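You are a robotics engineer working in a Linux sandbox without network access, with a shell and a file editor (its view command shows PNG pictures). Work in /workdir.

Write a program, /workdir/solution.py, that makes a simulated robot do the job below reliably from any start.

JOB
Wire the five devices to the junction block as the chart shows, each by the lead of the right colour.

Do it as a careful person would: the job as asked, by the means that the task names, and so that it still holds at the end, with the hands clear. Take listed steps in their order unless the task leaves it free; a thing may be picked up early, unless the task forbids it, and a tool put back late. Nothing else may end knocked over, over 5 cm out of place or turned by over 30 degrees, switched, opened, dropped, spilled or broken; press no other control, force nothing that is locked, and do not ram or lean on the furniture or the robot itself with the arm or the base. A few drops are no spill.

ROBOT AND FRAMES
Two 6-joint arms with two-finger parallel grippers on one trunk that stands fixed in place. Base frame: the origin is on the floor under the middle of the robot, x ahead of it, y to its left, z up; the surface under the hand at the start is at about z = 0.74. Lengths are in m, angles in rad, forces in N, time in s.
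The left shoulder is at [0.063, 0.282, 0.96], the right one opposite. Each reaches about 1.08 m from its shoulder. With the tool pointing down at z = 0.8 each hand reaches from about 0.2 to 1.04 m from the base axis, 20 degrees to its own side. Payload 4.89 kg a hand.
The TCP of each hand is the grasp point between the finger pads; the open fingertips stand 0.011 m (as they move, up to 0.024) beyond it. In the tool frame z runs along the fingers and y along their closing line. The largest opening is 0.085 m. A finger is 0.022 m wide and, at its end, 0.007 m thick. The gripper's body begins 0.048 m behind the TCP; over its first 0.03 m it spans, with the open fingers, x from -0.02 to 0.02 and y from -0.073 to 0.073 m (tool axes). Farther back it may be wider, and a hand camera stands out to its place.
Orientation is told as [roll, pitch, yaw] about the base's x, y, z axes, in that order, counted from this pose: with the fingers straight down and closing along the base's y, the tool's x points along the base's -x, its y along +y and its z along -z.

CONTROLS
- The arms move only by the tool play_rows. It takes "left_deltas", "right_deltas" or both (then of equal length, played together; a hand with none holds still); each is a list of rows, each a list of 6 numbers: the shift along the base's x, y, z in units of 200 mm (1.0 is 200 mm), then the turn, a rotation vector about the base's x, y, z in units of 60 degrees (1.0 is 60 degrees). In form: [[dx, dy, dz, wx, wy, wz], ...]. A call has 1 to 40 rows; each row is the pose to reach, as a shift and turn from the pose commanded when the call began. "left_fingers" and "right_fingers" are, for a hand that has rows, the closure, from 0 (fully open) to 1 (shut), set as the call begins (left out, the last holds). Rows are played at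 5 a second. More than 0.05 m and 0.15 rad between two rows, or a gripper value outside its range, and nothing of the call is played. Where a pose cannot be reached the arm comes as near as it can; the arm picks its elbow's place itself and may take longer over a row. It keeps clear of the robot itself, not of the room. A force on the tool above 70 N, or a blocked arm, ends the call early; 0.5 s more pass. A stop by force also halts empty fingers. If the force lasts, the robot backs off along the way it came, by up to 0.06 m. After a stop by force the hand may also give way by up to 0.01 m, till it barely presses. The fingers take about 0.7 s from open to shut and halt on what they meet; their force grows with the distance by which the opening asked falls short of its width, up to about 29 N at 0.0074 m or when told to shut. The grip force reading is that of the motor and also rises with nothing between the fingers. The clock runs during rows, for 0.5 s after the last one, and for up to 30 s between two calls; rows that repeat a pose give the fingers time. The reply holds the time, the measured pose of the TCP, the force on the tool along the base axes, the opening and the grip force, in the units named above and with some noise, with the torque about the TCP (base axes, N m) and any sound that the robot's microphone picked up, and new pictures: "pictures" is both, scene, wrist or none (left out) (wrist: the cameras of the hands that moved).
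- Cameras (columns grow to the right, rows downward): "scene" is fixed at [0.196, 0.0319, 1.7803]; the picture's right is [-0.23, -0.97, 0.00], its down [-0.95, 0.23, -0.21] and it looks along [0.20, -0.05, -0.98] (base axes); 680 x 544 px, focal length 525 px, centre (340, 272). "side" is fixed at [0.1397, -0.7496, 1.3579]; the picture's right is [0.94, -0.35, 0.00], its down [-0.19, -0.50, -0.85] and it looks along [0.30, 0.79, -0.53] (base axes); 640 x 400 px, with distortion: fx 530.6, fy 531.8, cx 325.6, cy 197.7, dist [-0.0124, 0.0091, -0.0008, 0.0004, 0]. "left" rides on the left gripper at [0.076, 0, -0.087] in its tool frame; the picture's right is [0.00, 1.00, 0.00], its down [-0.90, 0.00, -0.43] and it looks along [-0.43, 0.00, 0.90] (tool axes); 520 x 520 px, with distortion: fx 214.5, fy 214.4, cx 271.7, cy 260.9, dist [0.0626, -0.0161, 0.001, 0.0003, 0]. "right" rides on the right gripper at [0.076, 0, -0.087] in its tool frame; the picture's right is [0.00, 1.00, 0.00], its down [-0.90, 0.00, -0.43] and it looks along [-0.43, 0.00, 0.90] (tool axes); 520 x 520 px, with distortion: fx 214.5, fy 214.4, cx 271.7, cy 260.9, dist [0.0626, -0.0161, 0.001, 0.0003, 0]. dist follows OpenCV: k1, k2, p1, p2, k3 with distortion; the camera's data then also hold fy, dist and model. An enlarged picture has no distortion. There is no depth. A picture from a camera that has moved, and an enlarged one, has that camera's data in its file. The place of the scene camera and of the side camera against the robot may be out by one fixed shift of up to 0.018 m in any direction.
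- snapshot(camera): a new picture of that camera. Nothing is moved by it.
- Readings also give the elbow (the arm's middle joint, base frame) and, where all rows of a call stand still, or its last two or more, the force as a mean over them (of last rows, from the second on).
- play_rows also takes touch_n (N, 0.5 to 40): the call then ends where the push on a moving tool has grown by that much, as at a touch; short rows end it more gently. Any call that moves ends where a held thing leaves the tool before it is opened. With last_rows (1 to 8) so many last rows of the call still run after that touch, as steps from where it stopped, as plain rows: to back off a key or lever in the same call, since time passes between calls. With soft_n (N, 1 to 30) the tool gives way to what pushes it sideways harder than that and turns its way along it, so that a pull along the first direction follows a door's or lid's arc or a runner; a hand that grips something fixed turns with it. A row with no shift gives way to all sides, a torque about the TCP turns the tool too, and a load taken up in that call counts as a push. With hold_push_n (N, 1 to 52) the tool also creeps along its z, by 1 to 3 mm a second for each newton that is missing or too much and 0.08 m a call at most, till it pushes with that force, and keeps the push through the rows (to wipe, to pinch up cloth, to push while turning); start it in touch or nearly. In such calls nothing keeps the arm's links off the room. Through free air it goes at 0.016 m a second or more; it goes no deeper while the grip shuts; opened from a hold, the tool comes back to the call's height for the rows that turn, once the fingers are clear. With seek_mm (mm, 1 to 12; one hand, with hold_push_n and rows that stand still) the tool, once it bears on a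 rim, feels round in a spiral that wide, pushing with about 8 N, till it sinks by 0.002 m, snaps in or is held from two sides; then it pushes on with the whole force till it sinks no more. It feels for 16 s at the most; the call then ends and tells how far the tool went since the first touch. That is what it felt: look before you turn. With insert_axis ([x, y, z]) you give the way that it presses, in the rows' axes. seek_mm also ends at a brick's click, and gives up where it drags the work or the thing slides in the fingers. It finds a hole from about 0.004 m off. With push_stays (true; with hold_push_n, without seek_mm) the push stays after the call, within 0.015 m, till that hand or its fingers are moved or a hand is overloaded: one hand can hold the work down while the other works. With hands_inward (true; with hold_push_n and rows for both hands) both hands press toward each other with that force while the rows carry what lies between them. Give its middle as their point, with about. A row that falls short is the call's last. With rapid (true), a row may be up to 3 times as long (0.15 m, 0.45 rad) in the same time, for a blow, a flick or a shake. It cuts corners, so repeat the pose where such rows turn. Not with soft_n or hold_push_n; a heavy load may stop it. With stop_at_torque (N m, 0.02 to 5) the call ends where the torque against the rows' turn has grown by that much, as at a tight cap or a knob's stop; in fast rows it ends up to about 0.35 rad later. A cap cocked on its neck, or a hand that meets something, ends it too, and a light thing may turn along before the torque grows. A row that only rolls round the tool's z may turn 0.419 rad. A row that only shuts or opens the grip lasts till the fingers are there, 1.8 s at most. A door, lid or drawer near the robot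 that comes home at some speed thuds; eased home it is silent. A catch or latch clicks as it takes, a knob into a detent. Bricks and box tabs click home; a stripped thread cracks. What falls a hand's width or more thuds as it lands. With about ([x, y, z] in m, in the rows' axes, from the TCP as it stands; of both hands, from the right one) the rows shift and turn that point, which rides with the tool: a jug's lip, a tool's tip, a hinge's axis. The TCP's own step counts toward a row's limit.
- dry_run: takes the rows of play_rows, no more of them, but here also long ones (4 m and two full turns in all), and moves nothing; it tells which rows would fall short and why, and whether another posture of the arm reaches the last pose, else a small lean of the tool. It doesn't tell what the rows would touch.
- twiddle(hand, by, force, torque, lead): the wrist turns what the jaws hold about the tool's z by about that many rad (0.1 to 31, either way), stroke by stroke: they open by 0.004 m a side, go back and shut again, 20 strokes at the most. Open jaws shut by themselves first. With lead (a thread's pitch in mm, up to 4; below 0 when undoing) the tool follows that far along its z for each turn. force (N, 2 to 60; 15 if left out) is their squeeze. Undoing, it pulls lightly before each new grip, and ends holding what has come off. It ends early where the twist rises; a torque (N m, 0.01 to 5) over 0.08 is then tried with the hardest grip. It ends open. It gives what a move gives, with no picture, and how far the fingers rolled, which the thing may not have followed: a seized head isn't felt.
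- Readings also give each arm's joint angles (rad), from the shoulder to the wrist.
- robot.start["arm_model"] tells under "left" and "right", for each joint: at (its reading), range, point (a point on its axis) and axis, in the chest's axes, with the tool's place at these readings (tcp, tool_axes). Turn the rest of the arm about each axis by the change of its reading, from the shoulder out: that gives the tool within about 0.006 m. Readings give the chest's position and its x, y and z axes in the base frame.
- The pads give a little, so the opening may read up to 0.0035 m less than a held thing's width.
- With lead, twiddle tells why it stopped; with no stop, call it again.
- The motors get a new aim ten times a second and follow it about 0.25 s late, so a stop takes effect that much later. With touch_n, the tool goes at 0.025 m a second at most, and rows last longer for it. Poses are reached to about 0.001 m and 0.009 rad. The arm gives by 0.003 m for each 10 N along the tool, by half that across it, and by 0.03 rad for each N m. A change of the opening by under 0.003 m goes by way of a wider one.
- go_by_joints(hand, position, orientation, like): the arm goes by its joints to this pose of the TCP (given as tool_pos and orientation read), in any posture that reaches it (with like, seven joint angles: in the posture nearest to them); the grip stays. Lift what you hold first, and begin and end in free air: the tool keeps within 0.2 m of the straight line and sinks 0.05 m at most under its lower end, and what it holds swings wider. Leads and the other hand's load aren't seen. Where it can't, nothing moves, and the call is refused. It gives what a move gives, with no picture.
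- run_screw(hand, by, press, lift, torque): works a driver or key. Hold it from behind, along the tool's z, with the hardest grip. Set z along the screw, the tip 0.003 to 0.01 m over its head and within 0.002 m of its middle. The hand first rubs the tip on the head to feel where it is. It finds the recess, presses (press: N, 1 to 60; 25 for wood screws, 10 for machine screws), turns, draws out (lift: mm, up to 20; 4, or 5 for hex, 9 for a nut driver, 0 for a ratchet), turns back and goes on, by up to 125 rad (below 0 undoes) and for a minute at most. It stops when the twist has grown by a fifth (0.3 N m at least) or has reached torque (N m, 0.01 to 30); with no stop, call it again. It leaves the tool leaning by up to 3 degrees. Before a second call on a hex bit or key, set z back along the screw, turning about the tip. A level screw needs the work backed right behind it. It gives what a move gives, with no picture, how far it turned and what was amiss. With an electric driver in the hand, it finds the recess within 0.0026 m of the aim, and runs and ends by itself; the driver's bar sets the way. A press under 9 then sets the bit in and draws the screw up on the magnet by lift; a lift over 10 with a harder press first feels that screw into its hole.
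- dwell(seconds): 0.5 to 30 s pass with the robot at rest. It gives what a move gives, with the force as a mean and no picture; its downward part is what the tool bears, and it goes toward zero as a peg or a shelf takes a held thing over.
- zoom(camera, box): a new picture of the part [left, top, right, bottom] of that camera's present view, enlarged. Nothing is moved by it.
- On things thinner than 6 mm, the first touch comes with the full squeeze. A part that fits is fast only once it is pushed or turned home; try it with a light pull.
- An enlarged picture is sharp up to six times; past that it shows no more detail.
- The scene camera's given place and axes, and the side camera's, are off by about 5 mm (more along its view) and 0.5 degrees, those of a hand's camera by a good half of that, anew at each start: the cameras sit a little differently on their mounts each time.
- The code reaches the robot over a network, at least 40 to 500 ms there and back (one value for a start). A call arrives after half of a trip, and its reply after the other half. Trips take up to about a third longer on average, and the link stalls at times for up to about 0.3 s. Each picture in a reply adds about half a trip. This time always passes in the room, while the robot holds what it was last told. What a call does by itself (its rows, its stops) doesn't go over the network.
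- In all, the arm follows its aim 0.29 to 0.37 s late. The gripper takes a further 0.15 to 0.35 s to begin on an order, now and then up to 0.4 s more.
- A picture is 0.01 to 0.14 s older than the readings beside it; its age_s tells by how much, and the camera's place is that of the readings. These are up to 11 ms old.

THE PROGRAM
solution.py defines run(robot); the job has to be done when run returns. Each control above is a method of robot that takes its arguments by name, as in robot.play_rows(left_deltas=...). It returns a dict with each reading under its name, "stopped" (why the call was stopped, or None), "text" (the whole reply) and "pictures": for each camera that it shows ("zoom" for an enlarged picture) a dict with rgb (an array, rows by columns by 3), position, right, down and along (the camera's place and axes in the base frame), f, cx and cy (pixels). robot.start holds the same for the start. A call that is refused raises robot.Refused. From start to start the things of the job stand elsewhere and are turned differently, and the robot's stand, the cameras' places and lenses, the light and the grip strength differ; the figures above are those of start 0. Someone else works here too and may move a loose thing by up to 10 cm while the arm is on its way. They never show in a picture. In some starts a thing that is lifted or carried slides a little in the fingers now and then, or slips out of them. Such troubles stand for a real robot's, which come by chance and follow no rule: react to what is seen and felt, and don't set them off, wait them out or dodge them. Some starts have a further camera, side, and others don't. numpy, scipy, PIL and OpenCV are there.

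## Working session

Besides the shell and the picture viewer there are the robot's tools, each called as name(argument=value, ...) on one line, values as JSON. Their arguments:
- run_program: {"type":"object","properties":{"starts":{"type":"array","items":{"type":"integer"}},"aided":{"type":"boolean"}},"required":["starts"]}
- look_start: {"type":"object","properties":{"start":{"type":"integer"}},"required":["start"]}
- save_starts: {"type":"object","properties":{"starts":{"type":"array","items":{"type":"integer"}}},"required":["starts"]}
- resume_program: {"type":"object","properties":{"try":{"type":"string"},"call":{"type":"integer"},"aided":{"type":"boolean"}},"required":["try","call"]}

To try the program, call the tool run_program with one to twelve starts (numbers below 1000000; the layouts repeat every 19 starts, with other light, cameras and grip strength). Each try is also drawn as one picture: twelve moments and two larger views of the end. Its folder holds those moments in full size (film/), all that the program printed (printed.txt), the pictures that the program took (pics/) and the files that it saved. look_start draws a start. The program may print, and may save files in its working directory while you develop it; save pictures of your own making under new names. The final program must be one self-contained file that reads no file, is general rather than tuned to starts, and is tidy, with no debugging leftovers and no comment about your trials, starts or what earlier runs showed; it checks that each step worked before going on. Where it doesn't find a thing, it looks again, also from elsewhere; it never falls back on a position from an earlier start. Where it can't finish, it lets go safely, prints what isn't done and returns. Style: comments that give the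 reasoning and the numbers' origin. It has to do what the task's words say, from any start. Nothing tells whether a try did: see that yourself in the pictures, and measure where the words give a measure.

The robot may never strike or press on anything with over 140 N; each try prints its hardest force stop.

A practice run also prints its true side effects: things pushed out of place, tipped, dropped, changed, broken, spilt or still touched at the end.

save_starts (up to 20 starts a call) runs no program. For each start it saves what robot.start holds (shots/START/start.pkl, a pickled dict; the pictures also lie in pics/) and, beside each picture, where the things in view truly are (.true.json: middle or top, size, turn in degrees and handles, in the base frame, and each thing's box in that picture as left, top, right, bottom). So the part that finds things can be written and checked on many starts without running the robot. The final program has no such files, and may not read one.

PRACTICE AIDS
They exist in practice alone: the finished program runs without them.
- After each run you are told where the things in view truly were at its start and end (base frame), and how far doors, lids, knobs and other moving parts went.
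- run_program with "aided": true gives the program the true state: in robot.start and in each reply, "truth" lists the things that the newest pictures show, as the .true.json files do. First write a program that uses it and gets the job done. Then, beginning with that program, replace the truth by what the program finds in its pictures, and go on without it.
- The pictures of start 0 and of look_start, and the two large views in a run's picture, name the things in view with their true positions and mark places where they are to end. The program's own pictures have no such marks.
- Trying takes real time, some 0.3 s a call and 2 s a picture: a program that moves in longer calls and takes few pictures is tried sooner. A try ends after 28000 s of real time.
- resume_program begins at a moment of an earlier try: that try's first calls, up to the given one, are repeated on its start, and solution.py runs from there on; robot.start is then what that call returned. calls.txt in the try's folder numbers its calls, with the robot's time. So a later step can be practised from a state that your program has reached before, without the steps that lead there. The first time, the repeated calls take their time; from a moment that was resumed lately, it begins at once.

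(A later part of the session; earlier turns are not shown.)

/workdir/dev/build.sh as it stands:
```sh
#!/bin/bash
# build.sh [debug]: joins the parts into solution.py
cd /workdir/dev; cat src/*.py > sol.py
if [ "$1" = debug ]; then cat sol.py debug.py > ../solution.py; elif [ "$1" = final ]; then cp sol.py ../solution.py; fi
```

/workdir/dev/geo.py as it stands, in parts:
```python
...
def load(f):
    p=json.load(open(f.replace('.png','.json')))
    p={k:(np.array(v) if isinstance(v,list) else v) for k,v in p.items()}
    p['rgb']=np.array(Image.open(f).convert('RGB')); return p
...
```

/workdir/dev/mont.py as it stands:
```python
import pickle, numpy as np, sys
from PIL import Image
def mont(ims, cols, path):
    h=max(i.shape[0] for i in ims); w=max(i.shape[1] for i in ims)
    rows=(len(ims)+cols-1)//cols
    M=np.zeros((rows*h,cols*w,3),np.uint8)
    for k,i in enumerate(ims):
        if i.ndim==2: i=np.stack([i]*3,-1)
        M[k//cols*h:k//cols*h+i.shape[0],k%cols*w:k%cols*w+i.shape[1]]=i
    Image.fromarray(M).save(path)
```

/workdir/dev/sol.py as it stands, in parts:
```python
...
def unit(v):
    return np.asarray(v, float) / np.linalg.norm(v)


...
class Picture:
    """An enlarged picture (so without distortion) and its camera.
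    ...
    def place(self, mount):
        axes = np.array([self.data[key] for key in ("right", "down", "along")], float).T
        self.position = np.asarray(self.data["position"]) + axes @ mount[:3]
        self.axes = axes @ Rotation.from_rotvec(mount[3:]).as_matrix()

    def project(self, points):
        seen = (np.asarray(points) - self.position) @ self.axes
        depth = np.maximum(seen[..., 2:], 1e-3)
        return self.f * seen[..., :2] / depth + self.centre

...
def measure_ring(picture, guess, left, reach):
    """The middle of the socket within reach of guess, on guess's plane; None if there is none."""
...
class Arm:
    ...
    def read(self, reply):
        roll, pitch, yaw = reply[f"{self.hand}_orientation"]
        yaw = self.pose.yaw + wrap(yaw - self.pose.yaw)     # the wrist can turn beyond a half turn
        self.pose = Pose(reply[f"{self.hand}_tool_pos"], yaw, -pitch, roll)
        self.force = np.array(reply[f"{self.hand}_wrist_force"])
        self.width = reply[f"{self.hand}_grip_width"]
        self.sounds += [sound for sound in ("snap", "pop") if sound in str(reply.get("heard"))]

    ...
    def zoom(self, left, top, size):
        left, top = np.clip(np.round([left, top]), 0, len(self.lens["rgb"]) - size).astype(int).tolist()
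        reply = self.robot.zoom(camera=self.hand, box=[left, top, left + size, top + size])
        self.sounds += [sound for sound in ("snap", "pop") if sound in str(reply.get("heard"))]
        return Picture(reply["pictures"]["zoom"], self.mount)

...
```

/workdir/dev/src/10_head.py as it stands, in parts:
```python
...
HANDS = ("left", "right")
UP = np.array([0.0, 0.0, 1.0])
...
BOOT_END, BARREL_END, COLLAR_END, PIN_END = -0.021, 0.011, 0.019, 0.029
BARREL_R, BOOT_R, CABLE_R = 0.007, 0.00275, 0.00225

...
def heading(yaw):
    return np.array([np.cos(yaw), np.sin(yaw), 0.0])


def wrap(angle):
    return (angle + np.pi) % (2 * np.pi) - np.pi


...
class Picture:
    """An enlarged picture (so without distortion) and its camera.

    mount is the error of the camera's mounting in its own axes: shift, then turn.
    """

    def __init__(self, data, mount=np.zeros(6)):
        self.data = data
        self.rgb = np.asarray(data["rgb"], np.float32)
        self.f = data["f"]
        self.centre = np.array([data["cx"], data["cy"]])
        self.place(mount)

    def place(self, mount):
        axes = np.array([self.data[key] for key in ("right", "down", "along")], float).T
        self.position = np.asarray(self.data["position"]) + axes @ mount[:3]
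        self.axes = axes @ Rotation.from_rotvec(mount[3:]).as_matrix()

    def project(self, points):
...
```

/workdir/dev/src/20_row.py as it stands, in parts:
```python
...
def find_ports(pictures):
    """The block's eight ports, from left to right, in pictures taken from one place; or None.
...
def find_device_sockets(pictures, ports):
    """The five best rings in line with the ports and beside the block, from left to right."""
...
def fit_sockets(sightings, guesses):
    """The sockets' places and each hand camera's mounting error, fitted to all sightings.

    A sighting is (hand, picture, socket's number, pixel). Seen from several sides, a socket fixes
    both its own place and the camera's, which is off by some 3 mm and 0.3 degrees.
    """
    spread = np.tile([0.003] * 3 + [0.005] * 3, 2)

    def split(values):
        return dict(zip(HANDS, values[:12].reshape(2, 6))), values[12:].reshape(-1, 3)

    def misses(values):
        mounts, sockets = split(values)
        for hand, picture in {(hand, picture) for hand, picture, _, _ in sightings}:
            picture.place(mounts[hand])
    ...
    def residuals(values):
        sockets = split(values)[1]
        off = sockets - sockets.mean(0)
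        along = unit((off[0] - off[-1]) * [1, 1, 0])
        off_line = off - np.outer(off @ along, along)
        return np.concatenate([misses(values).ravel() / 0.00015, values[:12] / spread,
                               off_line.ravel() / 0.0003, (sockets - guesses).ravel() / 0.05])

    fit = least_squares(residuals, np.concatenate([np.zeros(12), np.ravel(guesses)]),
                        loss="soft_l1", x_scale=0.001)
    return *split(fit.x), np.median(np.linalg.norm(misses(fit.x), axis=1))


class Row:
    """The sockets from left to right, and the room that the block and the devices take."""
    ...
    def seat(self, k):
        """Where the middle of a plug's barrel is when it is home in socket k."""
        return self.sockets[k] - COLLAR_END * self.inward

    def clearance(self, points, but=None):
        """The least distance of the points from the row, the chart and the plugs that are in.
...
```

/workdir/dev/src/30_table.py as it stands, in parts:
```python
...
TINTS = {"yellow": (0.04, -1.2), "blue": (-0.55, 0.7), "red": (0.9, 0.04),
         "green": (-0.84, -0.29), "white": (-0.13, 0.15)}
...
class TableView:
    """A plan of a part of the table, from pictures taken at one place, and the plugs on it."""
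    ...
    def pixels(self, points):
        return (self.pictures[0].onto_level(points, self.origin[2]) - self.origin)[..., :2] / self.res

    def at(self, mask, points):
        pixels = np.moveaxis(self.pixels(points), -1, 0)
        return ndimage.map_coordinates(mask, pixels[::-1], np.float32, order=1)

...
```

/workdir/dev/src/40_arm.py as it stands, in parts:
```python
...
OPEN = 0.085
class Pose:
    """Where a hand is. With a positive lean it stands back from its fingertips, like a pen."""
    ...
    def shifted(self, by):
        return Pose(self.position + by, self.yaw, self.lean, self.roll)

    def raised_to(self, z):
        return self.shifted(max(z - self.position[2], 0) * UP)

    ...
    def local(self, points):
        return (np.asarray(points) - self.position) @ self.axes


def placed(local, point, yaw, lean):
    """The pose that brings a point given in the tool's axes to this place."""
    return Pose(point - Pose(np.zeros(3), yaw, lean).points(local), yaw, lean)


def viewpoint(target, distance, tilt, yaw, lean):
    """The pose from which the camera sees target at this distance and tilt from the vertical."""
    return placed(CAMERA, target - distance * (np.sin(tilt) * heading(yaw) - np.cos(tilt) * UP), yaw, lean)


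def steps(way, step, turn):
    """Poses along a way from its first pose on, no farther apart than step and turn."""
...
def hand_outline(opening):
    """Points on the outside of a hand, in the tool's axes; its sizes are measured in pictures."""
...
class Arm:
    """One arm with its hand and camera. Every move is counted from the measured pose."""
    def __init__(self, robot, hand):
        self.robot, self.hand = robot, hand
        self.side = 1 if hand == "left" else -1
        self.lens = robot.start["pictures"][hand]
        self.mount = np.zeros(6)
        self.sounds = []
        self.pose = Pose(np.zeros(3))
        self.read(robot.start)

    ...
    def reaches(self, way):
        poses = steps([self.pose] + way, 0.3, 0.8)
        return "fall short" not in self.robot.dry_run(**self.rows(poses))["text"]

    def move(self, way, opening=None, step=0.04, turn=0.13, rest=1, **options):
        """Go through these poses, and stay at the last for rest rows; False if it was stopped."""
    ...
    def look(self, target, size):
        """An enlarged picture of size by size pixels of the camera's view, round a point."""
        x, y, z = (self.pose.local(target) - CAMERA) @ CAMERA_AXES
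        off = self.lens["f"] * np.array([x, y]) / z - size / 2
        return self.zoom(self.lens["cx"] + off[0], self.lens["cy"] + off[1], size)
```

View /workdir/v/a.png

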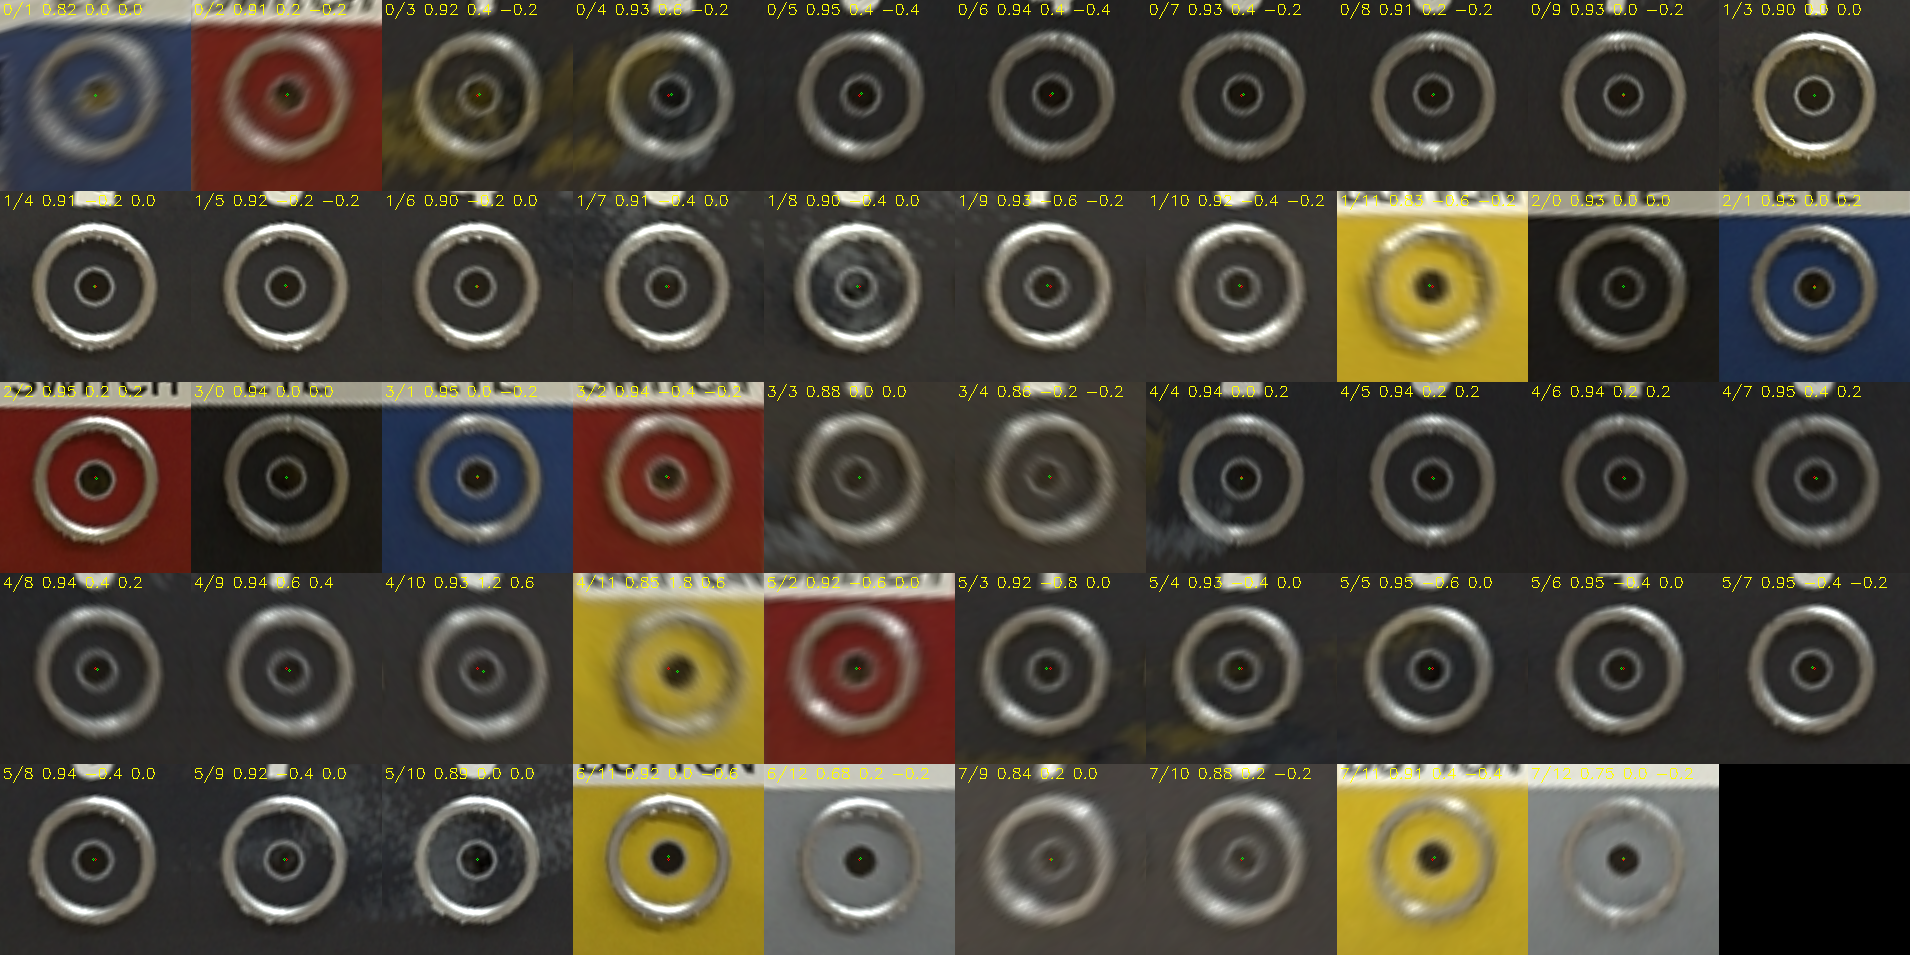

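```bash
cd /workdir/dev && cat > t_ba2.py <<'EOF'
from geo import *
import sol,sys,re
from scipy.optimize import least_squares
np.set_printoptions(precision=2,suppress=True,linewidth=200)
for run in sys.argv[1:]:
  txt=open(f'../runs/{run}/printed.txt').read()
  S=np.array(re.findall(r'\[ *(-?0\.\d+) +(-?0\.\d+) +(0\.7\d+) *\]',txt),float)[-13:]
  fs=sorted(glob.glob(f'../runs/{run}/pics/*zoom.png'))[2:10]
  ps=[(0 if i<4 else 1,sol.Picture(load(f))) for i,f in enumerate(fs)]
  left=sol.unit((S[0]-S[-1])*[1,1,0])
  seen=[(h,p,k,p.project(r)) for h,p in ps for k,s in enumerate(S) if (r:=sol.measure_ring(p,s,left,0.01)) is not None]
  for name,sp in (('none',[1e-6]*3),('f',[0.01,1e-6,1e-6]),('f+k',[0.01,0.02,1e-6]),('f+k+a',[0.01,0.02,0.003])):
    spread=np.tile([0.003]*3+[0.005]*3+sp,2)
    def miss(v):
        m=v[:18].reshape(2,9);X=v[18:].reshape(-1,3)
        for h,p in ps:p.place(m[h,:6])
        o=[]
        for h,p,k,px in seen:
            q=(p.project(X[k])-p.centre)/p.f; q=q*(1+m[h,6]+m[h,7]*(q@q))*[1,1+m[h,8]]
            o.append((q-(px-p.centre)/p.f)*np.linalg.norm(X[k]-p.position))
        return np.array(o)
    def res(v):
        X=v[18:].reshape(-1,3);off=X-X.mean(0);al=sol.unit((off[0]-off[-1])*[1,1,0])
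        return np.r_[miss(v).ravel()/0.00015,v[:18]/spread,(off-np.outer(off@al,al)).ravel()/0.0003]
    f=least_squares(res,np.r_[np.zeros(18),S.ravel()],x_scale=0.001)
    X=f.x[18:].reshape(-1,3)
    print(run,name,'rms',round(1000*np.sqrt((miss(f.x)**2).sum(1).mean()),3),f.x[:18]*1000,'|',X[0]*1000,X[4]*1000,X[-1]*1000)
EOF
python3 t_ba2.py 010_start0 010_start1 010_start6
```

```text
010_start0 none rms 0.289 [-0.97  2.28 -5.06  1.61  8.92  6.23  0.    0.   -0.    1.   -0.2  -1.01 -9.05 -1.03  1.52 -0.    0.   -0.  ] | [609.02 310.04 780.38] [609.37  22.55 780.12] [ 609.51 -360.12  780.04]
010_start0 f rms 0.241 [ -0.86   2.25  -7.02   1.53   8.25   6.15   7.15  -0.    -0.     1.41  -0.33   1.81  -9.41  -2.81   1.31 -11.41   0.    -0.  ] | [609.16 310.07 780.27] [609.46  22.46 780.01] [ 609.44 -360.16  779.99]
010_start0 f+k rms 0.239 [ -0.87   2.27  -7.03   1.57   8.26   6.13   8.17  -4.37  -0.     1.36  -0.25   1.25  -9.28  -2.6    1.24 -10.39   4.97  -0.  ] | [609.18 310.04 780.29] [609.44  22.42 780.05] [ 609.44 -360.18  779.99]
010_start0 f+k+a rms 0.228 [ -0.85   3.    -6.6    3.86   8.25   5.92   7.27  -5.29  -4.25   1.35   0.36   1.58  -7.37  -2.59   1.4  -11.16   4.91  -3.98] | [609.17 310.05 780.2 ] [609.46  22.42 780.03] [ 609.44 -360.17  779.97]
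010_start1 none rms 0.328 [ 3.23  0.39 -0.66 -0.51 -0.09  2.03 -0.    0.    0.    2.32 -0.93 -5.54 -2.35 -0.47 -3.8   0.   -0.   -0.  ] | [560.65 360.62 780.26] [559.48  72.84 780.67] [ 558.93 -309.33  780.72]
010_start1 f rms 0.276 [ 3.15  0.34  1.66 -0.48  0.51  2.07 -8.66  0.    0.    1.86 -0.93 -8.64 -2.33  1.46 -3.61 12.21 -0.    0.  ] | [560.48 360.59 780.32] [559.33  72.93 780.75] [ 559.   -309.28  780.71]
010_start1 f+k rms 0.272 [  3.15   0.31   1.47  -0.47   0.52   2.11 -10.     8.34   0.     1.88  -1.02  -8.15  -2.39   1.39  -3.51  11.33  -4.96  -0.  ] | [560.46 360.68 780.25] [559.36  73.   780.66] [ 558.98 -309.26  780.66]
010_start1 f+k+a rms 0.269 [ 3.17 -0.32  1.14 -2.45  0.51  2.22 -9.14  8.97  3.56  1.91 -0.86 -8.03 -1.91  1.38 -3.56 10.92 -5.02 -0.96] | [560.45 360.69 780.3 ] [559.34  73.03 780.63] [ 558.98 -309.24  780.66]
010_start6 none rms 0.185 [ 0.24 -0.63 -3.1  -5.06  4.92  6.33 -0.    0.   -0.    1.6  -1.99  0.54  0.28 -6.52 -4.2   0.   -0.   -0.  ] | [659.18 360.28 779.95] [659.11  72.82 780.17] [ 659.4  -309.75  780.04]
010_start6 f rms 0.163 [ 0.14 -0.37 -3.19 -4.67  5.4   6.43  0.16  0.   -0.    1.32 -1.68 -1.89  0.77 -5.31 -4.05  9.53 -0.   -0.  ] | [659.17 360.3  780.13] [659.16  72.94 780.31] [ 659.46 -309.74  780.21]
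010_start6 f+k rms 0.152 [ 0.14 -0.39 -3.54 -4.55  5.44  6.47 -1.35 11.18 -0.    1.24 -1.75 -1.97  0.82 -5.03 -3.96  9.56  0.43 -0.  ] | [659.14 360.43 780.02] [659.19  73.04 780.18] [ 659.44 -309.75  780.11]
010_start6 f+k+a rms 0.146 [ 0.14 -0.09 -3.34 -3.56  5.45  6.36 -1.76 10.75 -1.97  1.24 -1.25 -1.67  2.43 -5.03 -3.89  8.79  0.21 -3.19] | [659.14 360.43 779.98] [659.19  73.05 780.16] [ 659.44 -309.74  780.09]
```

```bash
cd /workdir/dev && python3 - <<'EOF'
import re
s=open('src/10_head.py').read()
s=s.replace('''    mount is the error of the camera's mounting in its own axes: shift, then turn.
    """

    def __init__(self, data, mount=np.zeros(6)):
        self.data = data
        self.rgb = np.asarray(data["rgb"], np.float32)
        self.f = data["f"]
''','''    mount holds the camera's errors: shift and turn in its own axes, and share of the focal length.
    """

    def __init__(self, data, mount=np.zeros(7)):
        self.data = data
        self.rgb = np.asarray(data["rgb"], np.float32)
''').replace('''        self.axes = axes @ Rotation.from_rotvec(mount[3:]).as_matrix()
''','''        self.axes = axes @ Rotation.from_rotvec(mount[3:6]).as_matrix()
        self.f = self.data["f"] * (1 + mount[6])
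''')
open('src/10_head.py','w').write(s)
s=open('src/20_row.py').read()
s=s.replace("both its own place and the camera's, which is off by some 3 mm and 0.3 degrees.","both its own place and the camera's, which is off by some 3 mm, 0.3 degrees and 1 % in scale.")
s=s.replace("spread = np.tile([0.003] * 3 + [0.005] * 3, 2)","spread = np.tile([0.003] * 3 + [0.005] * 3 + [0.01], 2)")
s=s.replace("values[:12].reshape(2, 6))), values[12:]","values[:14].reshape(2, 7))), values[14:]").replace("values[:12] / spread","values[:14] / spread").replace("np.zeros(12)","np.zeros(14)")
open('src/20_row.py','w').write(s)
s=open('src/40_arm.py').read()
s=s.replace("self.mount = np.zeros(6)","self.mount = np.zeros(7)")
open('src/40_arm.py','w').write(s)
s=open('src/30_table.py').read()
s+='''
    def trace(self, colour, start, yaw):
        """The course of a cable from start on: points 5 mm apart, and the heading at each.

        Many courses are followed at once, and bends cost, so the best runs straight over crossings.
        """
        mask = cv2.GaussianBlur(self.shares[colour], (0, 0), 0.001 / self.res)
        turns = np.linspace(-0.36, 0.36, 9)
        courses, scores = np.array([[[start[0], start[1], self.row.table + CABLE_R, yaw]]]), np.zeros(1)
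        best, best_score = courses[0], 0.0
        for _ in range(int(CABLE_LENGTH / 0.005)):
            ends = np.repeat(courses[:, -1], len(turns), 0)
            bends = np.tile(turns, len(courses))
            ends[:, 3] += bends
            ends[:, :2] += 0.005 * np.c_[np.cos(ends[:, 3]), np.sin(ends[:, 3])]
            scores = np.repeat(scores, len(turns)) + self.at(mask, ends[:, :3]) - 0.3 - 2 * bends ** 2
            order = np.argsort(-scores)
            distinct = np.unique(np.round(ends[order] / [0.002, 0.002, 1, 0.15]), axis=0, return_index=True)[1]
            kept = order[np.sort(distinct)[:200]]
            courses = np.concatenate([courses[kept // len(turns)], ends[kept, None]], 1)
            scores = scores[kept]
            if scores[0] > best_score:
                best, best_score = courses[0], scores[0]
            elif scores[0] < best_score - 3:            # nothing for 5 cm
                break
        return best[:, :3], best[:, 3]

    def clutter(self, colour=None, but=None):
        """A mask of the leads (save for one colour's), and of the plugs with their metal ends."""
        mask = np.max([share for own, share in self.shares.items() if own != colour], 0)
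        outline = [(s, t, 0) for s, t in ((BOOT_END, 0.003), (-BARREL_END, BARREL_R), (COLLAR_END, BARREL_R),
                                          (PIN_END, 0.0025))]
        for plug in self.plugs:
            if plug is not but:
                corners = self.pixels(plug.points(np.vstack([outline, np.multiply(outline, [1, -1, 1])[::-1]])))
                cv2.fillConvexPoly(mask, np.round(corners).astype(np.int32), 2.0)
        return mask
'''
open('src/30_table.py','w').write(s)
s=open('src/10_head.py').read()
s=s.replace("BARREL_R, BOOT_R, CABLE_R = 0.007, 0.00275, 0.00225","BARREL_R, CABLE_R, CABLE_LENGTH = 0.007, 0.00225, 0.5")
open('src/10_head.py','w').write(s)
EOF
cat > src/45_grips.py <<'EOF'

# ------------------------------------------------------------------ where to take hold

HEEL = np.array([0.011, 0.0, 0.024])    # the fingertips' edge that is lowest when the hand leans back
FINGER = 0.007                          # a fingertip's thickness
# With less lean the gripper's body meets the tall devices; with more, the pads hold too little.
LEAN = 0.42


class Grip:
    """A place for the open fingers on the table, on either side of something round.

    Each finger keeps the widest gap that leaves it clear of other leads. crowding tells how much
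    of them is still under or between the fingers: 0 is nothing, 1 is all over.
    """

    def __init__(self, view, clutter, point, yaw, lean, radius):
        axis, side = heading(yaw), np.cross(UP, heading(yaw))
        point = np.array([point[0], point[1], view.row.table + CABLE_R])
        gaps, self.crowding = [], 0.0
        for sign in (1, -1):
            aside = radius + np.arange(0.002, 0.0145, 0.001)
            under = view.at(clutter, point + np.linspace(-0.011, 0.011, 12)[:, None, None] * axis
                            + sign * aside[:, None] * side).mean(0)
            costs = {gap: np.sort(under[aside < radius + gap + FINGER + 0.0015])[-3:].mean()
                     for gap in (0.0055, 0.0035, 0.002)}
            gaps.append(min(costs, key=lambda gap: costs[gap] - 10 * gap))
            self.crowding = max(self.crowding, costs[gaps[-1]])
        self.opening = 2 * radius + sum(gaps)
        heel = point - 0.007 * axis + (gaps[0] - gaps[1]) / 2 * side
        heel[2] = view.row.table + 0.0007
        self.pose = placed(HEEL, heel, yaw, lean)
        self.room = view.row.clearance(self.pose.points(hand_outline(self.opening)))
EOF
cat > src/50_job.py <<'EOF'

# ------------------------------------------------------------------ the job

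class Job:
    def __init__(self, robot):
        self.arms = [Arm(robot, hand) for hand in HANDS]
        self.arm = self.arms[1]
        self.row = None
        self.wiring = {}                        # colour: the numbers of its two sockets
        self.failures = dict.fromkeys(TINTS, 0)

    # ---- moving about

    def park(self):
        self.go(Pose((0.3, 0.62 * self.arm.side, 1.1)), OPEN, rest=0)

    def use(self, arm):
        """Only one arm at a time is over the table."""
        if arm is not self.arm:
            self.park()
        self.arm = arm

    def go(self, target, opening=None, rest=2):
        """Move to a pose by the lowest way on which the hand keeps clear of the row."""
        start, way = self.arm.pose, [target]
        if self.row:
            outline = hand_outline(max(self.arm.width, opening or 0))
            rooms = [self.row.clearance(pose.points(outline)) for pose in (start, target)]
            for height in (0.0, 0.12, 0.16, 0.21, 0.33):
                z = self.row.table + height
                way = [start.raised_to(z), target.raised_to(z), target]
                if all(self.row.clearance(pose.points(outline)) > min(*rooms, 0.025) - 0.001
                       for pose in steps([start] + way, 0.02, 0.15)):
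                    break
        return self.arm.move(way, opening, rest=rest)

    def choose_arm(self, way):
        """Use an arm that reaches all these poses; False if neither does.

        A wrist turns 2 rad toward its own side at the most; else the nearer arm is the better.
        """
        yaw = way[0].yaw
        side = -yaw if abs(yaw) > 1.75 else np.mean([pose.position[1] for pose in way]) + 0.1 * self.arm.side
        for arm in sorted(self.arms, key=lambda arm: -side * arm.side):
            self.use(arm)
            if arm.reaches(way):
                return True
        return False

    # ---- looking

    def survey(self):
        """Find the sockets, and with their help the errors of the two hand cameras."""
        self.use(self.arms[0])
        self.go(Pose((0.42, 0, 1.0), 0, 0.75), OPEN)
        ports = find_ports([self.arm.zoom(left, 50, 280) for left in (0, 240)])
        centre, left = ports.mean(0), unit((ports[0] - ports[-1]) * [1, 1, 0])
        yaw = np.arctan2(-left[0], left[1])
        pictures = []
        for arm in self.arms:
            self.use(arm)
            for along, turn, lean in ((0.04, 0.55, 0.45), (0.0, -0.55, 0.85), (0.29, 0.5, 0.85), (0.29, -0.5, 0.45)):
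                target = centre + arm.side * along * left
                self.go(viewpoint(target, 0.26, 0.3 + lean, yaw + arm.side * turn, lean))
                pictures.append((arm.hand, arm.look(target, 270)))

        def refine(sockets):
            rings = [(hand, picture, k, measure_ring(picture, socket, left, 0.012))
                     for hand, picture in pictures for k, socket in enumerate(sockets)]
            return fit_sockets([(hand, picture, k, picture.project(ring))
                                for hand, picture, k, ring in rings if ring is not None], sockets)

        ports = refine(ports)[1]
        devices = find_device_sockets([picture for _, picture in pictures], ports)
        first = int(((devices - centre) @ left > 0).sum())
        mounts, sockets, miss = refine(np.insert(devices, first, ports, 0))
        for arm in self.arms:
            arm.mount = mounts[arm.hand]
        self.row = Row(sockets, first)
        print("row", sockets[[0, 4, -1]].tolist(), miss)

    def read_chart(self):
        for device, colour, port in zip(self.row.devices, ("yellow", "blue", "red", "green", "white"), (2, 5, 7, 3, 6)):
            self.wiring[colour] = sorted((device, self.row.ports[port - 1]))

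    def overview(self, along=0.0):
        self.go(Pose(self.row.point(-0.17, along, 0.34), self.row.yaw, 0.1), OPEN)
        middle = self.row.point(-0.2, along, 0)
        return TableView([self.arm.zoom(left, 15, 280) for left in (0, 240)], self.row,
                         middle - [0.24, 0.55, 0], middle + [0.24, 0.55, 0], 0.001)

    def close_view(self, point, yaw):
        """A look from straight above, where the height of a thing does not shift its place."""
        self.go(viewpoint(point, 0.29, 0.0, yaw, 0.0), OPEN)
        return TableView([self.arm.look(point, 130)], self.row, point - 0.09, point + 0.09, 0.0005)

    # ---- handling

    def take(self, grip, least, most, squeeze=0.0):
        """Lower the fingers to the table and shut them; True if they hold something that wide."""
        arm = self.arm
        self.go(grip.pose.shifted(0.05 * UP), grip.opening, rest=1)
        arm.move([grip.pose.shifted(0.022 * UP)], rest=1)
        arm.move([grip.pose], step=0.002, rest=2, touch_n=4)
        high = arm.pose.position[2] - grip.pose.position[2]
        print("   take high", round(high, 4), "force", arm.force)
        if high < 0.006:
            arm.grip(squeeze)
            print("   width", arm.width)
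            if least < arm.width < most:
                return True
        self.let_go(grip.opening)
        return False

    def let_go(self, opening):
        self.arm.grip(opening)
        self.arm.move([self.arm.pose.shifted(-0.06 * self.arm.pose.axes[:, 2])], step=0.02, rest=0)

    def socket_for(self, plug, view):
        """The left plug of a pair goes to the left socket, so that the cable gets no loop."""
        free = [k for k in self.wiring[plug.colour] if k not in self.row.filled]
        others = [other for other in view.plugs if other.colour == plug.colour and other is not plug]
        return free[-1] if others and (others[0].centre - plug.centre) @ plug.side > 0 else free[0]

    def plug_grip(self, plug, view):
        return Grip(view, view.clutter(but=plug), plug.centre, plug.yaw, LEAN, BARREL_R)

    def connect(self, plug, view):
        """Take a plug and put it in. False if it lies so that it can't be taken for that."""
        k, grip = self.socket_for(plug, view), self.plug_grip(plug, view)
        print(f"{plug.colour} plug", plug.centre, round(plug.yaw, 2), "to", k, "room", round(grip.room, 3), "crowding", round(grip.crowding, 2))
        ready = placed(grip.pose.local(plug.centre), self.row.seat(k) - 0.02 * self.row.inward, self.row.yaw, LEAN)
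        if grip.room < 0.004 or not self.choose_arm([grip.pose.shifted(0.15 * UP), grip.pose, ready]):
            return False
        view = self.close_view(plug.centre, plug.yaw)
        near = [other for other in view.plugs
                if other.colour == plug.colour and np.linalg.norm(other.centre - plug.centre) < 0.012]
        if not near:
            print("   gone")
            return True
        plug = near[0]
        grip = self.plug_grip(plug, view)
        print("   close", plug.centre, round(plug.yaw, 2), round(plug.score, 2), "room", round(grip.room, 3), "crowding", round(grip.crowding, 2), grip.opening)
        if grip.room < 0.004 or grip.crowding > 0.35 or not self.take(grip, 0.012, 0.0155):
            return False
        held = self.arm.pose.local(plug.centre) * [1, 0, 1]
        self.arm.zoom(220, 235, 105)
        self.arm.move([self.arm.pose.shifted(0.06 * UP)], step=0.02, rest=0)
        if self.insert(plug.colour, k, held):
            self.row.filled[k] = plug.colour
        self.let_go(0.024)
        return True

    def insert(self, colour, k, held):
        arm, row = self.arm, self.row
        home = placed(held, row.seat(k), row.yaw, LEAN)
        self.go(home.shifted(-0.06 * row.inward + 0.03 * UP), rest=0)
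        arm.move([home.shifted(-0.018 * row.inward)], step=0.02, rest=2)
        print("   ready", arm.width, arm.force, arm.pose.position - home.position)
        arm.zoom(220, 235, 105)
        arm.sounds.clear()
        arm.move([home.shifted(0.005 * row.inward)], step=0.001, rest=2, touch_n=15)
        print("   pushed", arm.width, arm.force, arm.pose.position - home.position, arm.sounds)
        done = "snap" in arm.sounds
        arm.move([arm.pose.shifted(0.0003 * (arm.force @ row.inward) * row.inward)], rest=1)
        print("   eased", arm.force, arm.pose.position - home.position, arm.sounds)
        return done

    def shift(self, colour, start, yaw, view):
        """Drag an end of a lead to a free spot by its cable, which is followed from start on."""
        row = self.row
        points, yaws = view.trace(colour, start, yaw)
        clutter = view.clutter(colour)
        crowd = cv2.GaussianBlur(clutter, (0, 0), 0.015 / view.res)
        options = []
        for i in range(3, len(points), 2):
            for turn in (0, 0.6, -0.6, np.pi, np.pi + 0.6, np.pi - 0.6):
                skew = abs(np.sin(turn))
                grip = Grip(view, clutter, points[i], wrap(yaws[i] + turn), 0.12, CABLE_R + 0.014 * skew)
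                if grip.room > 0.006:
                    options.append((0.005 * i + 0.5 * grip.crowding + 0.05 * skew + 0.02 * abs(grip.pose.yaw), i, grip))
            if options and min(options, key=lambda o: o[0])[0] < 0.005 * i:
                break
        if not options:
            print("   no pinch")
            return
        _, i, grip = min(options, key=lambda o: o[0])
        length = np.linalg.norm(points[i] - start) + 0.02
        lift = min(0.02 + 0.5 * length, 0.12)
        spots = np.array([row.point(depth, along, CABLE_R) for depth in np.arange(-0.27, -0.1, 0.02)
                          for along in np.arange(-0.4, 0.41, 0.02)])
        pulls = spots - points[0]
        distance = np.linalg.norm(pulls, axis=1)
        stiff = np.exp(-(length / 0.1) ** 2)
        ends = spots + stiff * (points[i] - points[0]) + (1 - stiff) * 0.8 * length * pulls / distance[:, None]
        cost = 3 * view.at(crowd, spots) + np.abs(distance - 0.08) + 5 * np.maximum(np.abs(row.local(ends)[:, 0] + 0.21) - 0.11, 0)
        for k, own in row.filled.items():
            if own == colour:
                cost += 5 * np.maximum(np.linalg.norm(ends - row.seat(k), axis=1) - (CABLE_LENGTH - 0.005 * i - 0.08), 0)
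        pull = ends[cost.argmin()] - points[i]
        print("   shift", colour, "traced", len(points), "pinch", i, points[i], round(grip.pose.yaw, 2), "pull", pull)
        if not self.choose_arm([grip.pose.shifted(0.15 * UP), grip.pose, grip.pose.shifted(pull)]):
            print("   no arm")
            return
        if self.take(grip, 0.001, 0.008, 0.001):
            pose = self.arm.pose
            self.arm.move([pose.shifted(lift * UP), pose.shifted(pull + lift * UP), pose.shifted(pull + 0.012 * UP)], step=0.02)
            print("   width", self.arm.width)
            self.let_go(0.02)

    def wire(self):
        row = self.row
        for _ in range(20):
            if len(row.filled) == 2 * len(self.wiring):
                break
            view = self.overview()
            if not view.plugs:
                print("no plugs")
                break
            begun = set(row.filled.values())
            plug = max(view.plugs, key=lambda plug: row.local(plug.centre)[0] + (plug.colour in begun)
                       - 0.4 * self.failures[plug.colour])
            before = len(row.filled)
            if not self.connect(plug, view):
                self.shift(plug.colour, plug.points([BOOT_END, 0, 0]), plug.yaw + np.pi, view)
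            self.failures[plug.colour] += len(row.filled) == before


def run(robot):
    job = Job(robot)
    job.survey()
    job.read_chart()
    job.wire()
    job.overview()
    job.park()
    print(job.row.filled)
EOF
cat > debug.py <<'EOF'


# ---- development aids
import pickle
np.set_printoptions(precision=4, suppress=True, linewidth=200)
_LOG = []


class _Spy:
    def __init__(self, robot):
        self.robot, self.start, self.n = robot, robot.start, 0
        self.Refused = robot.Refused

    def __getattr__(self, name):
        def call(**kw):
            r = getattr(self.robot, name)(**kw)
            if name != "dry_run":
                self.n += 1
            if r.get("heard"):
                print("      heard", self.n, r["heard"])
            if r.get("stopped"):
                print("      stopped", self.n, str(r["stopped"])[:90])
            if name == "dry_run" and "fall short" in r["text"]:
                print("      dry", r["text"][:200].replace("\n", " "))
            e = {k: v for k, v in r.items() if k not in ("pictures", "text", "arm_model")}
            e["pictures"] = {k: {a: b for a, b in p.items() if a != "rgb"} for k, p in (r.get("pictures") or {}).items()}
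            _LOG.append((self.n, name, kw, e))
            return r
        return call


_run, _job_init = run, Job.__init__
_JOBS = []


def _init(self, robot):
    _job_init(self, robot)
    _JOBS.append(self)


Job.__init__ = _init


def run(robot):
    try:
        _run(_Spy(robot))
    finally:
        job = _JOBS[-1]
        pickle.dump(dict(log=_LOG, sockets=job.row and job.row.sockets, mounts={a.hand: a.mount for a in job.arms}), open("log.pkl", "wb"))
EOF
./build.sh debug; python3 -c "import sol"
```

```text
(no output)
```

run_program(starts=[6], aided=true)

```text
start 6: the program ran to its end; ended at 527 s after 235 calls; force stops 0; side effects: none; picture: runs/011_start6/film.png
truly, at the start (base frame, m): yellow lead middle [0.522, 0.185, 0.743]; yellow plug middle [0.528, 0.037, 0.747], turned 159.0 degrees; yellow plug middle [0.567, 0.056, 0.747], turned 58.0 degrees; blue lead middle [0.446, -0.279, 0.743]; blue plug middle [0.436, -0.134, 0.747], turned 17.0 degrees; blue plug middle [0.48, -0.137, 0.747], turned 47.0 degrees; red lead middle [0.311, 0.17, 0.734]; red plug middle [0.352, 0.03, 0.747], turned -153.0 degrees; red plug middle [0.391, 0.05, 0.747], turned -153.0 degrees; green lead middle [0.427, 0.308, 0.743]; green plug middle [0.454, 0.165, 0.747], turned 137.0 degrees; green plug middle [0.496, 0.18, 0.747], turned 81.0 degrees; white lead middle [0.563, -0.325, 0.743]; white plug middle [0.565, -0.18, 0.747], turned 131.0 degrees; white plug middle [0.608, -0.186, 0.747], turned 23.0 degrees; wiring chart middle [0.86, -0.009, 0.873], turned -92.0 degrees
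truly, at the end (base frame, m): yellow lead middle [0.519, 0.22, 0.76]; yellow plug middle [0.642, 0.073, 0.78], turned 102.0 degrees; yellow plug middle [0.645, 0.36, 0.78], turned -167.0 degrees; blue lead middle [0.403, -0.048, 0.73]; blue plug middle [0.274, -0.052, 0.559], turned -60.0 degrees; blue plug middle [0.645, -0.026, 0.78], turned -89.0 degrees; red lead middle [0.416, 0.15, 0.741]; red plug middle [0.274, 0.169, 0.58], turned -121.0 degrees; red plug middle [0.644, 0.179, 0.78], turned -88.0 degrees; green lead middle [0.562, -0.017, 0.771]; green plug middle [0.645, -0.209, 0.78], turned -92.0 degrees; green plug middle [0.645, 0.04, 0.78], turned 113.0 degrees; white lead middle [0.535, -0.185, 0.763]; white plug middle [0.645, -0.059, 0.78], turned 120.0 degrees; white plug middle [0.645, -0.31, 0.78], turned -98.0 degrees
0.6266 -0.0269  0.7469] -3.06 to 1 room 0.0 crowding 0.0
   no pinch
red plug [0.6245 0.1907 0.7469] -3.09 to 9 room 0.0 crowding 0.63
   no pinch
red plug [0.6247 0.1906 0.7469] -3.1 to 9 room 0.0 crowding 0.67
   no pinch
blue plug [ 0.6272 -0.0312  0.7469] -2.81 to 1 room 0.0 crowding 0.01
   no pinch
red plug [0.6244 0.1903 0.7469] -3.1 to 9 room 0.0 crowding 0.63
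   no pinch
blue plug [ 0.6266 -0.0269  0.7469] -3.06 to 1 room 0.0 crowding 0.0
   no pinch
white plug [ 0.6185 -0.2093  0.7469] 0.73 to 12 room 0.009 crowding 0.98
   close [ 0.6189 -0.2104  0.7469] 0.77 1.59 room 0.007 crowding 0.0 0.025
   take high -0.0005 force [-0.4 -0.3 -0.6]
   width 0.0138
   ready 0.0138 [ 0.  -0.3 -0.5] [-0.0185 -0.0007  0.0017]
      heard 156 snap
   pushed 0.0138 [-13.1   2.    3.3] [ 0.0004 -0.0001  0.0001] ['snap']
   eased [-1.4  0.5  3.1] [ 0.0003  0.     -0.0002] ['snap']
white plug [ 0.5813 -0.1956  0.7469] 1.08 to 8 room 0.026 crowding 0.8
   close [ 0.5821 -0.1978  0.7469] 1.07 1.58 room 0.026 crowding 0.0 0.025
   take high -0.0001 force [ 0.8 -0.2 -0.3]
   width 0.0139
   ready 0.0139 [-0.4 -0.4 -0.4] [-0.0188  0.      0.0012]
      heard 174 snap
      stopped 174 stopped in row 23 (right hand): the force on the tool changed by as much as was asked; the
   pushed 0.0139 [ 0.  -0.2 -0.3] [-0.0006 -0.0001 -0.0004] ['snap']
   eased [-3.4 -2.7  2.5] [-0.0008  0.     -0.0006] ['snap']
green plug [0.5851 0.2225 0.7469] -0.54 to 5 room 0.028 crowding 0.92
   close [0.5861 0.2239 0.7469] -0.56 1.59 room 0.029 crowding 0.0 0.025
   take high 0.0022 force [ 0.4 -0.6 -0.1]
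   width 0.0143
   ready 0.0143 [-1.2  0.1 -0.6] [-0.0182  0.0011 -0.0021]
      heard 193 snap
   pushed 0.0143 [-8.2  0.1  0.3] [ 0.0003  0.0001 -0.0005] ['snap']
   eased [-2.2 -1.7 -1.4] [ 0.0002  0.0002 -0.0006] ['snap']
green plug [ 0.356  -0.0152  0.7469] -2.05 to 11 room 0.045 crowding 0.0
   close [ 0.3553 -0.0139  0.7469] -2.06 1.6 room 0.045 crowding 0.0 0.025
   take high -0.0007 force [ 0.6 -0.5  0.9]
   width 0.0139
   ready 0.0139 [0.2 0.4 0. ] [-0.0183  0.0002 -0.001 ]
      heard 211 snap
   pushed 0.0139 [-12.9   0.4   0. ] [ 0.0003 -0.      0.0009] ['snap']
   eased [-2.4  2.5 -2. ] [ 0.0001 -0.0001  0.0007] ['snap']
blue plug [ 0.6263 -0.0266  0.7469] -3.06 to 1 room 0.0 crowding 0.0
   no pinch
blue plug [ 0.6274 -0.0313  0.7469] -2.8 to 1 room 0.0 crowding 0.02
   no pinch
{0: 'yellow', 4: 'yellow', 7: 'blue', 2: 'red', 12: 'white', 8: 'white', 5: 'green', 11: 'green'}
```

```bash
cd /workdir; head -50 runs/011_start6/printed.txt | cut -c1-180; ls runs/011_start6 runs/011_start6/pics | head -120 | tr '\n' ' '
```

```text
row [[0.6591322050266857, 0.3601839858117477, 0.7795830593127892], [0.6591768902588633, 0.0728883043391176, 0.7799856654126343], [0.6594897972347888, -0.3098249505935968, 0.7798567
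white plug [ 0.6058 -0.1889  0.7469] 1.45 to 12 room 0.0 crowding 0.72
   shift white traced 101 pinch 13 [ 0.5957 -0.2738  0.7421] 0.76 pull [-0.0731 -0.053   0.    ]
   take high -0.0005 force [ 0.3 -0.9  0.1]
   width 0.0029
   width 0.0029
yellow plug [0.564  0.0583 0.7469] -1.13 to 0 room 0.045 crowding 0.61
   close [0.5653 0.0599 0.7469] -1.09 1.59 room 0.045 crowding 0.0 0.025
   take high -0.0006 force [-0.9  0.6  1.4]
   width 0.0141
   ready 0.0141 [ 0.6 -0.2 -0.4] [-0.0181 -0.0001 -0.0007]
      heard 47 snap
      stopped 47 stopped in row 25 (left hand): the force on the tool changed by as much as was asked; the 
   pushed 0.0141 [-0.1  0.6  0.4] [0.0005 0.     0.0003] ['snap']
   eased [-0.4  0.8 -0.3] [0.0005 0.     0.0002] ['snap']
yellow plug [0.5572 0.1894 0.7469] -0.61 to 4 room 0.045 crowding 0.87
   close [0.5578 0.1917 0.7469] -0.62 1.6 room 0.045 crowding 0.0 0.025
   take high 0.0003 force [0.1 0.4 0.3]
   width 0.0145
   ready 0.0145 [-0.3  0.6  0.5] [-0.0169 -0.0006 -0.0005]
      heard 65 snap
   pushed 0.0145 [-11.1  -2.8   1.3] [0.0003 0.0004 0.0001] ['snap']
   eased [-3.6 -2.2  0.2] [ 0.0002  0.0004 -0.0001] ['snap']
green plug [0.508  0.1477 0.7469] -1.21 to 5 room 0.045 crowding 0.53
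   close [0.5084 0.1489 0.7469] -1.18 1.59 room 0.045 crowding 0.47 0.025
   shift green traced 101 pinch 5 [0.4926 0.1908 0.7421] -0.52 pull [0.0542 0.064  0.    ]
   take high 0.0012 force [0.4 0.3 0.4]
   width 0.0037
   width 0.0037
blue plug [ 0.4787 -0.1404  0.7469] 1.51 to 7 room 0.045 crowding 0.35
   close [ 0.4788 -0.1418  0.7469] 1.47 1.59 room 0.045 crowding 0.33 0.025
   take high 0.0004 force [ 0.7  0.  -1.7]
   width 0.0137
   ready 0.0135 [ 0.3 -0.2  0.8] [-0.0175 -0.0001  0.0003]
      heard 96 snap
   pushed 0.0135 [-13.2  -4.    1. ] [ 0.0001 -0.0001  0.0002] ['snap']
   eased [-4.2 -2.6 -2.5] [-0.     -0.0001 -0.    ] ['snap']
red plug [0.3888 0.0526 0.7469] -1.11 to 2 room 0.045 crowding 0.0
   close [0.3892 0.0533 0.7469] -1.1 1.6 room 0.045 crowding 0.0 0.025
   take high -0.0008 force [ 0.1  0.4 -1.2]
   width 0.0137
   ready 0.0137 [-1.8 -0.5 -0.2] [-0.0178  0.0001  0.0006]
      heard 114 snap
   pushed 0.0137 [-9.2 -1.2  1.5] [0.0011 0.0001 0.0002] ['snap']
   eased [-2.5  1.2 -0.5] [ 0.001  -0.0001  0.0001] ['snap']
blue plug [ 0.6278 -0.0314  0.7469] -2.8 to 1 room 0.0 crowding 0.03
   no pinch
red plug [0.6246 0.1903 0.7469] -3.1 to 9 room 0.0 crowding 0.66
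   no pinch
blue plug [ 0.6266 -0.0269  0.7469] -3.06 to 1 room 0.0 crowding 0.0
runs/011_start6: calls.txt film film.png log.pkl pics printed.txt solution.py  runs/011_start6/pics: 000_left.json 000_left.png 000_right.json 000_right.png 000_scene.json 000_scene.png 000_side.json 000_side.png 004_zoom.json 004_zoom.png 005_zoom.json 005_zoom.png 008_zoom.json 008_zoom.png 010_zoom.json 010_zoom.png 013_zoom.json 013_zoom.png 015_zoom.json 015_zoom.png 019_zoom.json 019_zoom.png 022_zoom.json 022_zoom.png 025_zoom.json 025_zoom.png 027_zoom.json 027_zoom.png 030_zoom.json 030_zoom.png 031_zoom.json 031_zoom.png 045_zoom.json 045_zoom.png 046_zoom.json 046_zoom.png 052_zoom.json 052_zoom.png 058_zoom.json 058_zoom.png 063_zoom.json 063_zoom.png 071_zoom.json 071_zoom.png 072_zoom.json 072_zoom.png 075_zoom.json 075_zoom.png 081_zoom.json 081_zoom.png 086_zoom.json 086_zoom.png 094_zoom.json 094_zoom.png 095_zoom.json 095_zoom.png 098_zoom.json 098_zoom.png 110_zoom.json 110_zoom.png 111_zoom.json 111_zoom.png 116_zoom.json 116_zoom.png 122_zoom.json 122_zoom.png 126_zoom.json 126_zoom.png 133_zoom.json 133_zoom.png 134_zoom.json 134_zoom.png 138_zoom.json 138_zoom.png 143_zoom.json 143_zoom.png 148_zoom.json 148_zoom.png 155_zoom.json 155_zoom.png 156_zoom.json 156_zoom.png 158_zoom.json 158_zoom.png 159_zoom.json 159_zoom.png 161_zoom.json 161_zoom.png 162_zoom.json 162_zoom.png 164_zoom.json 164_zoom.png 165_zoom.json 165_zoom.png 168_zoom.json 168_zoom.png 169_zoom.json 169_zoom.png 171_zoom.json 171_zoom.png 172_zoom.json 172_zoom.png 174_zoom.json 174_zoom.png 175_zoom.json 175_zoom.png 177_zoom.json 177_zoom.png 178_zoom.json 178_zoom.png 
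```

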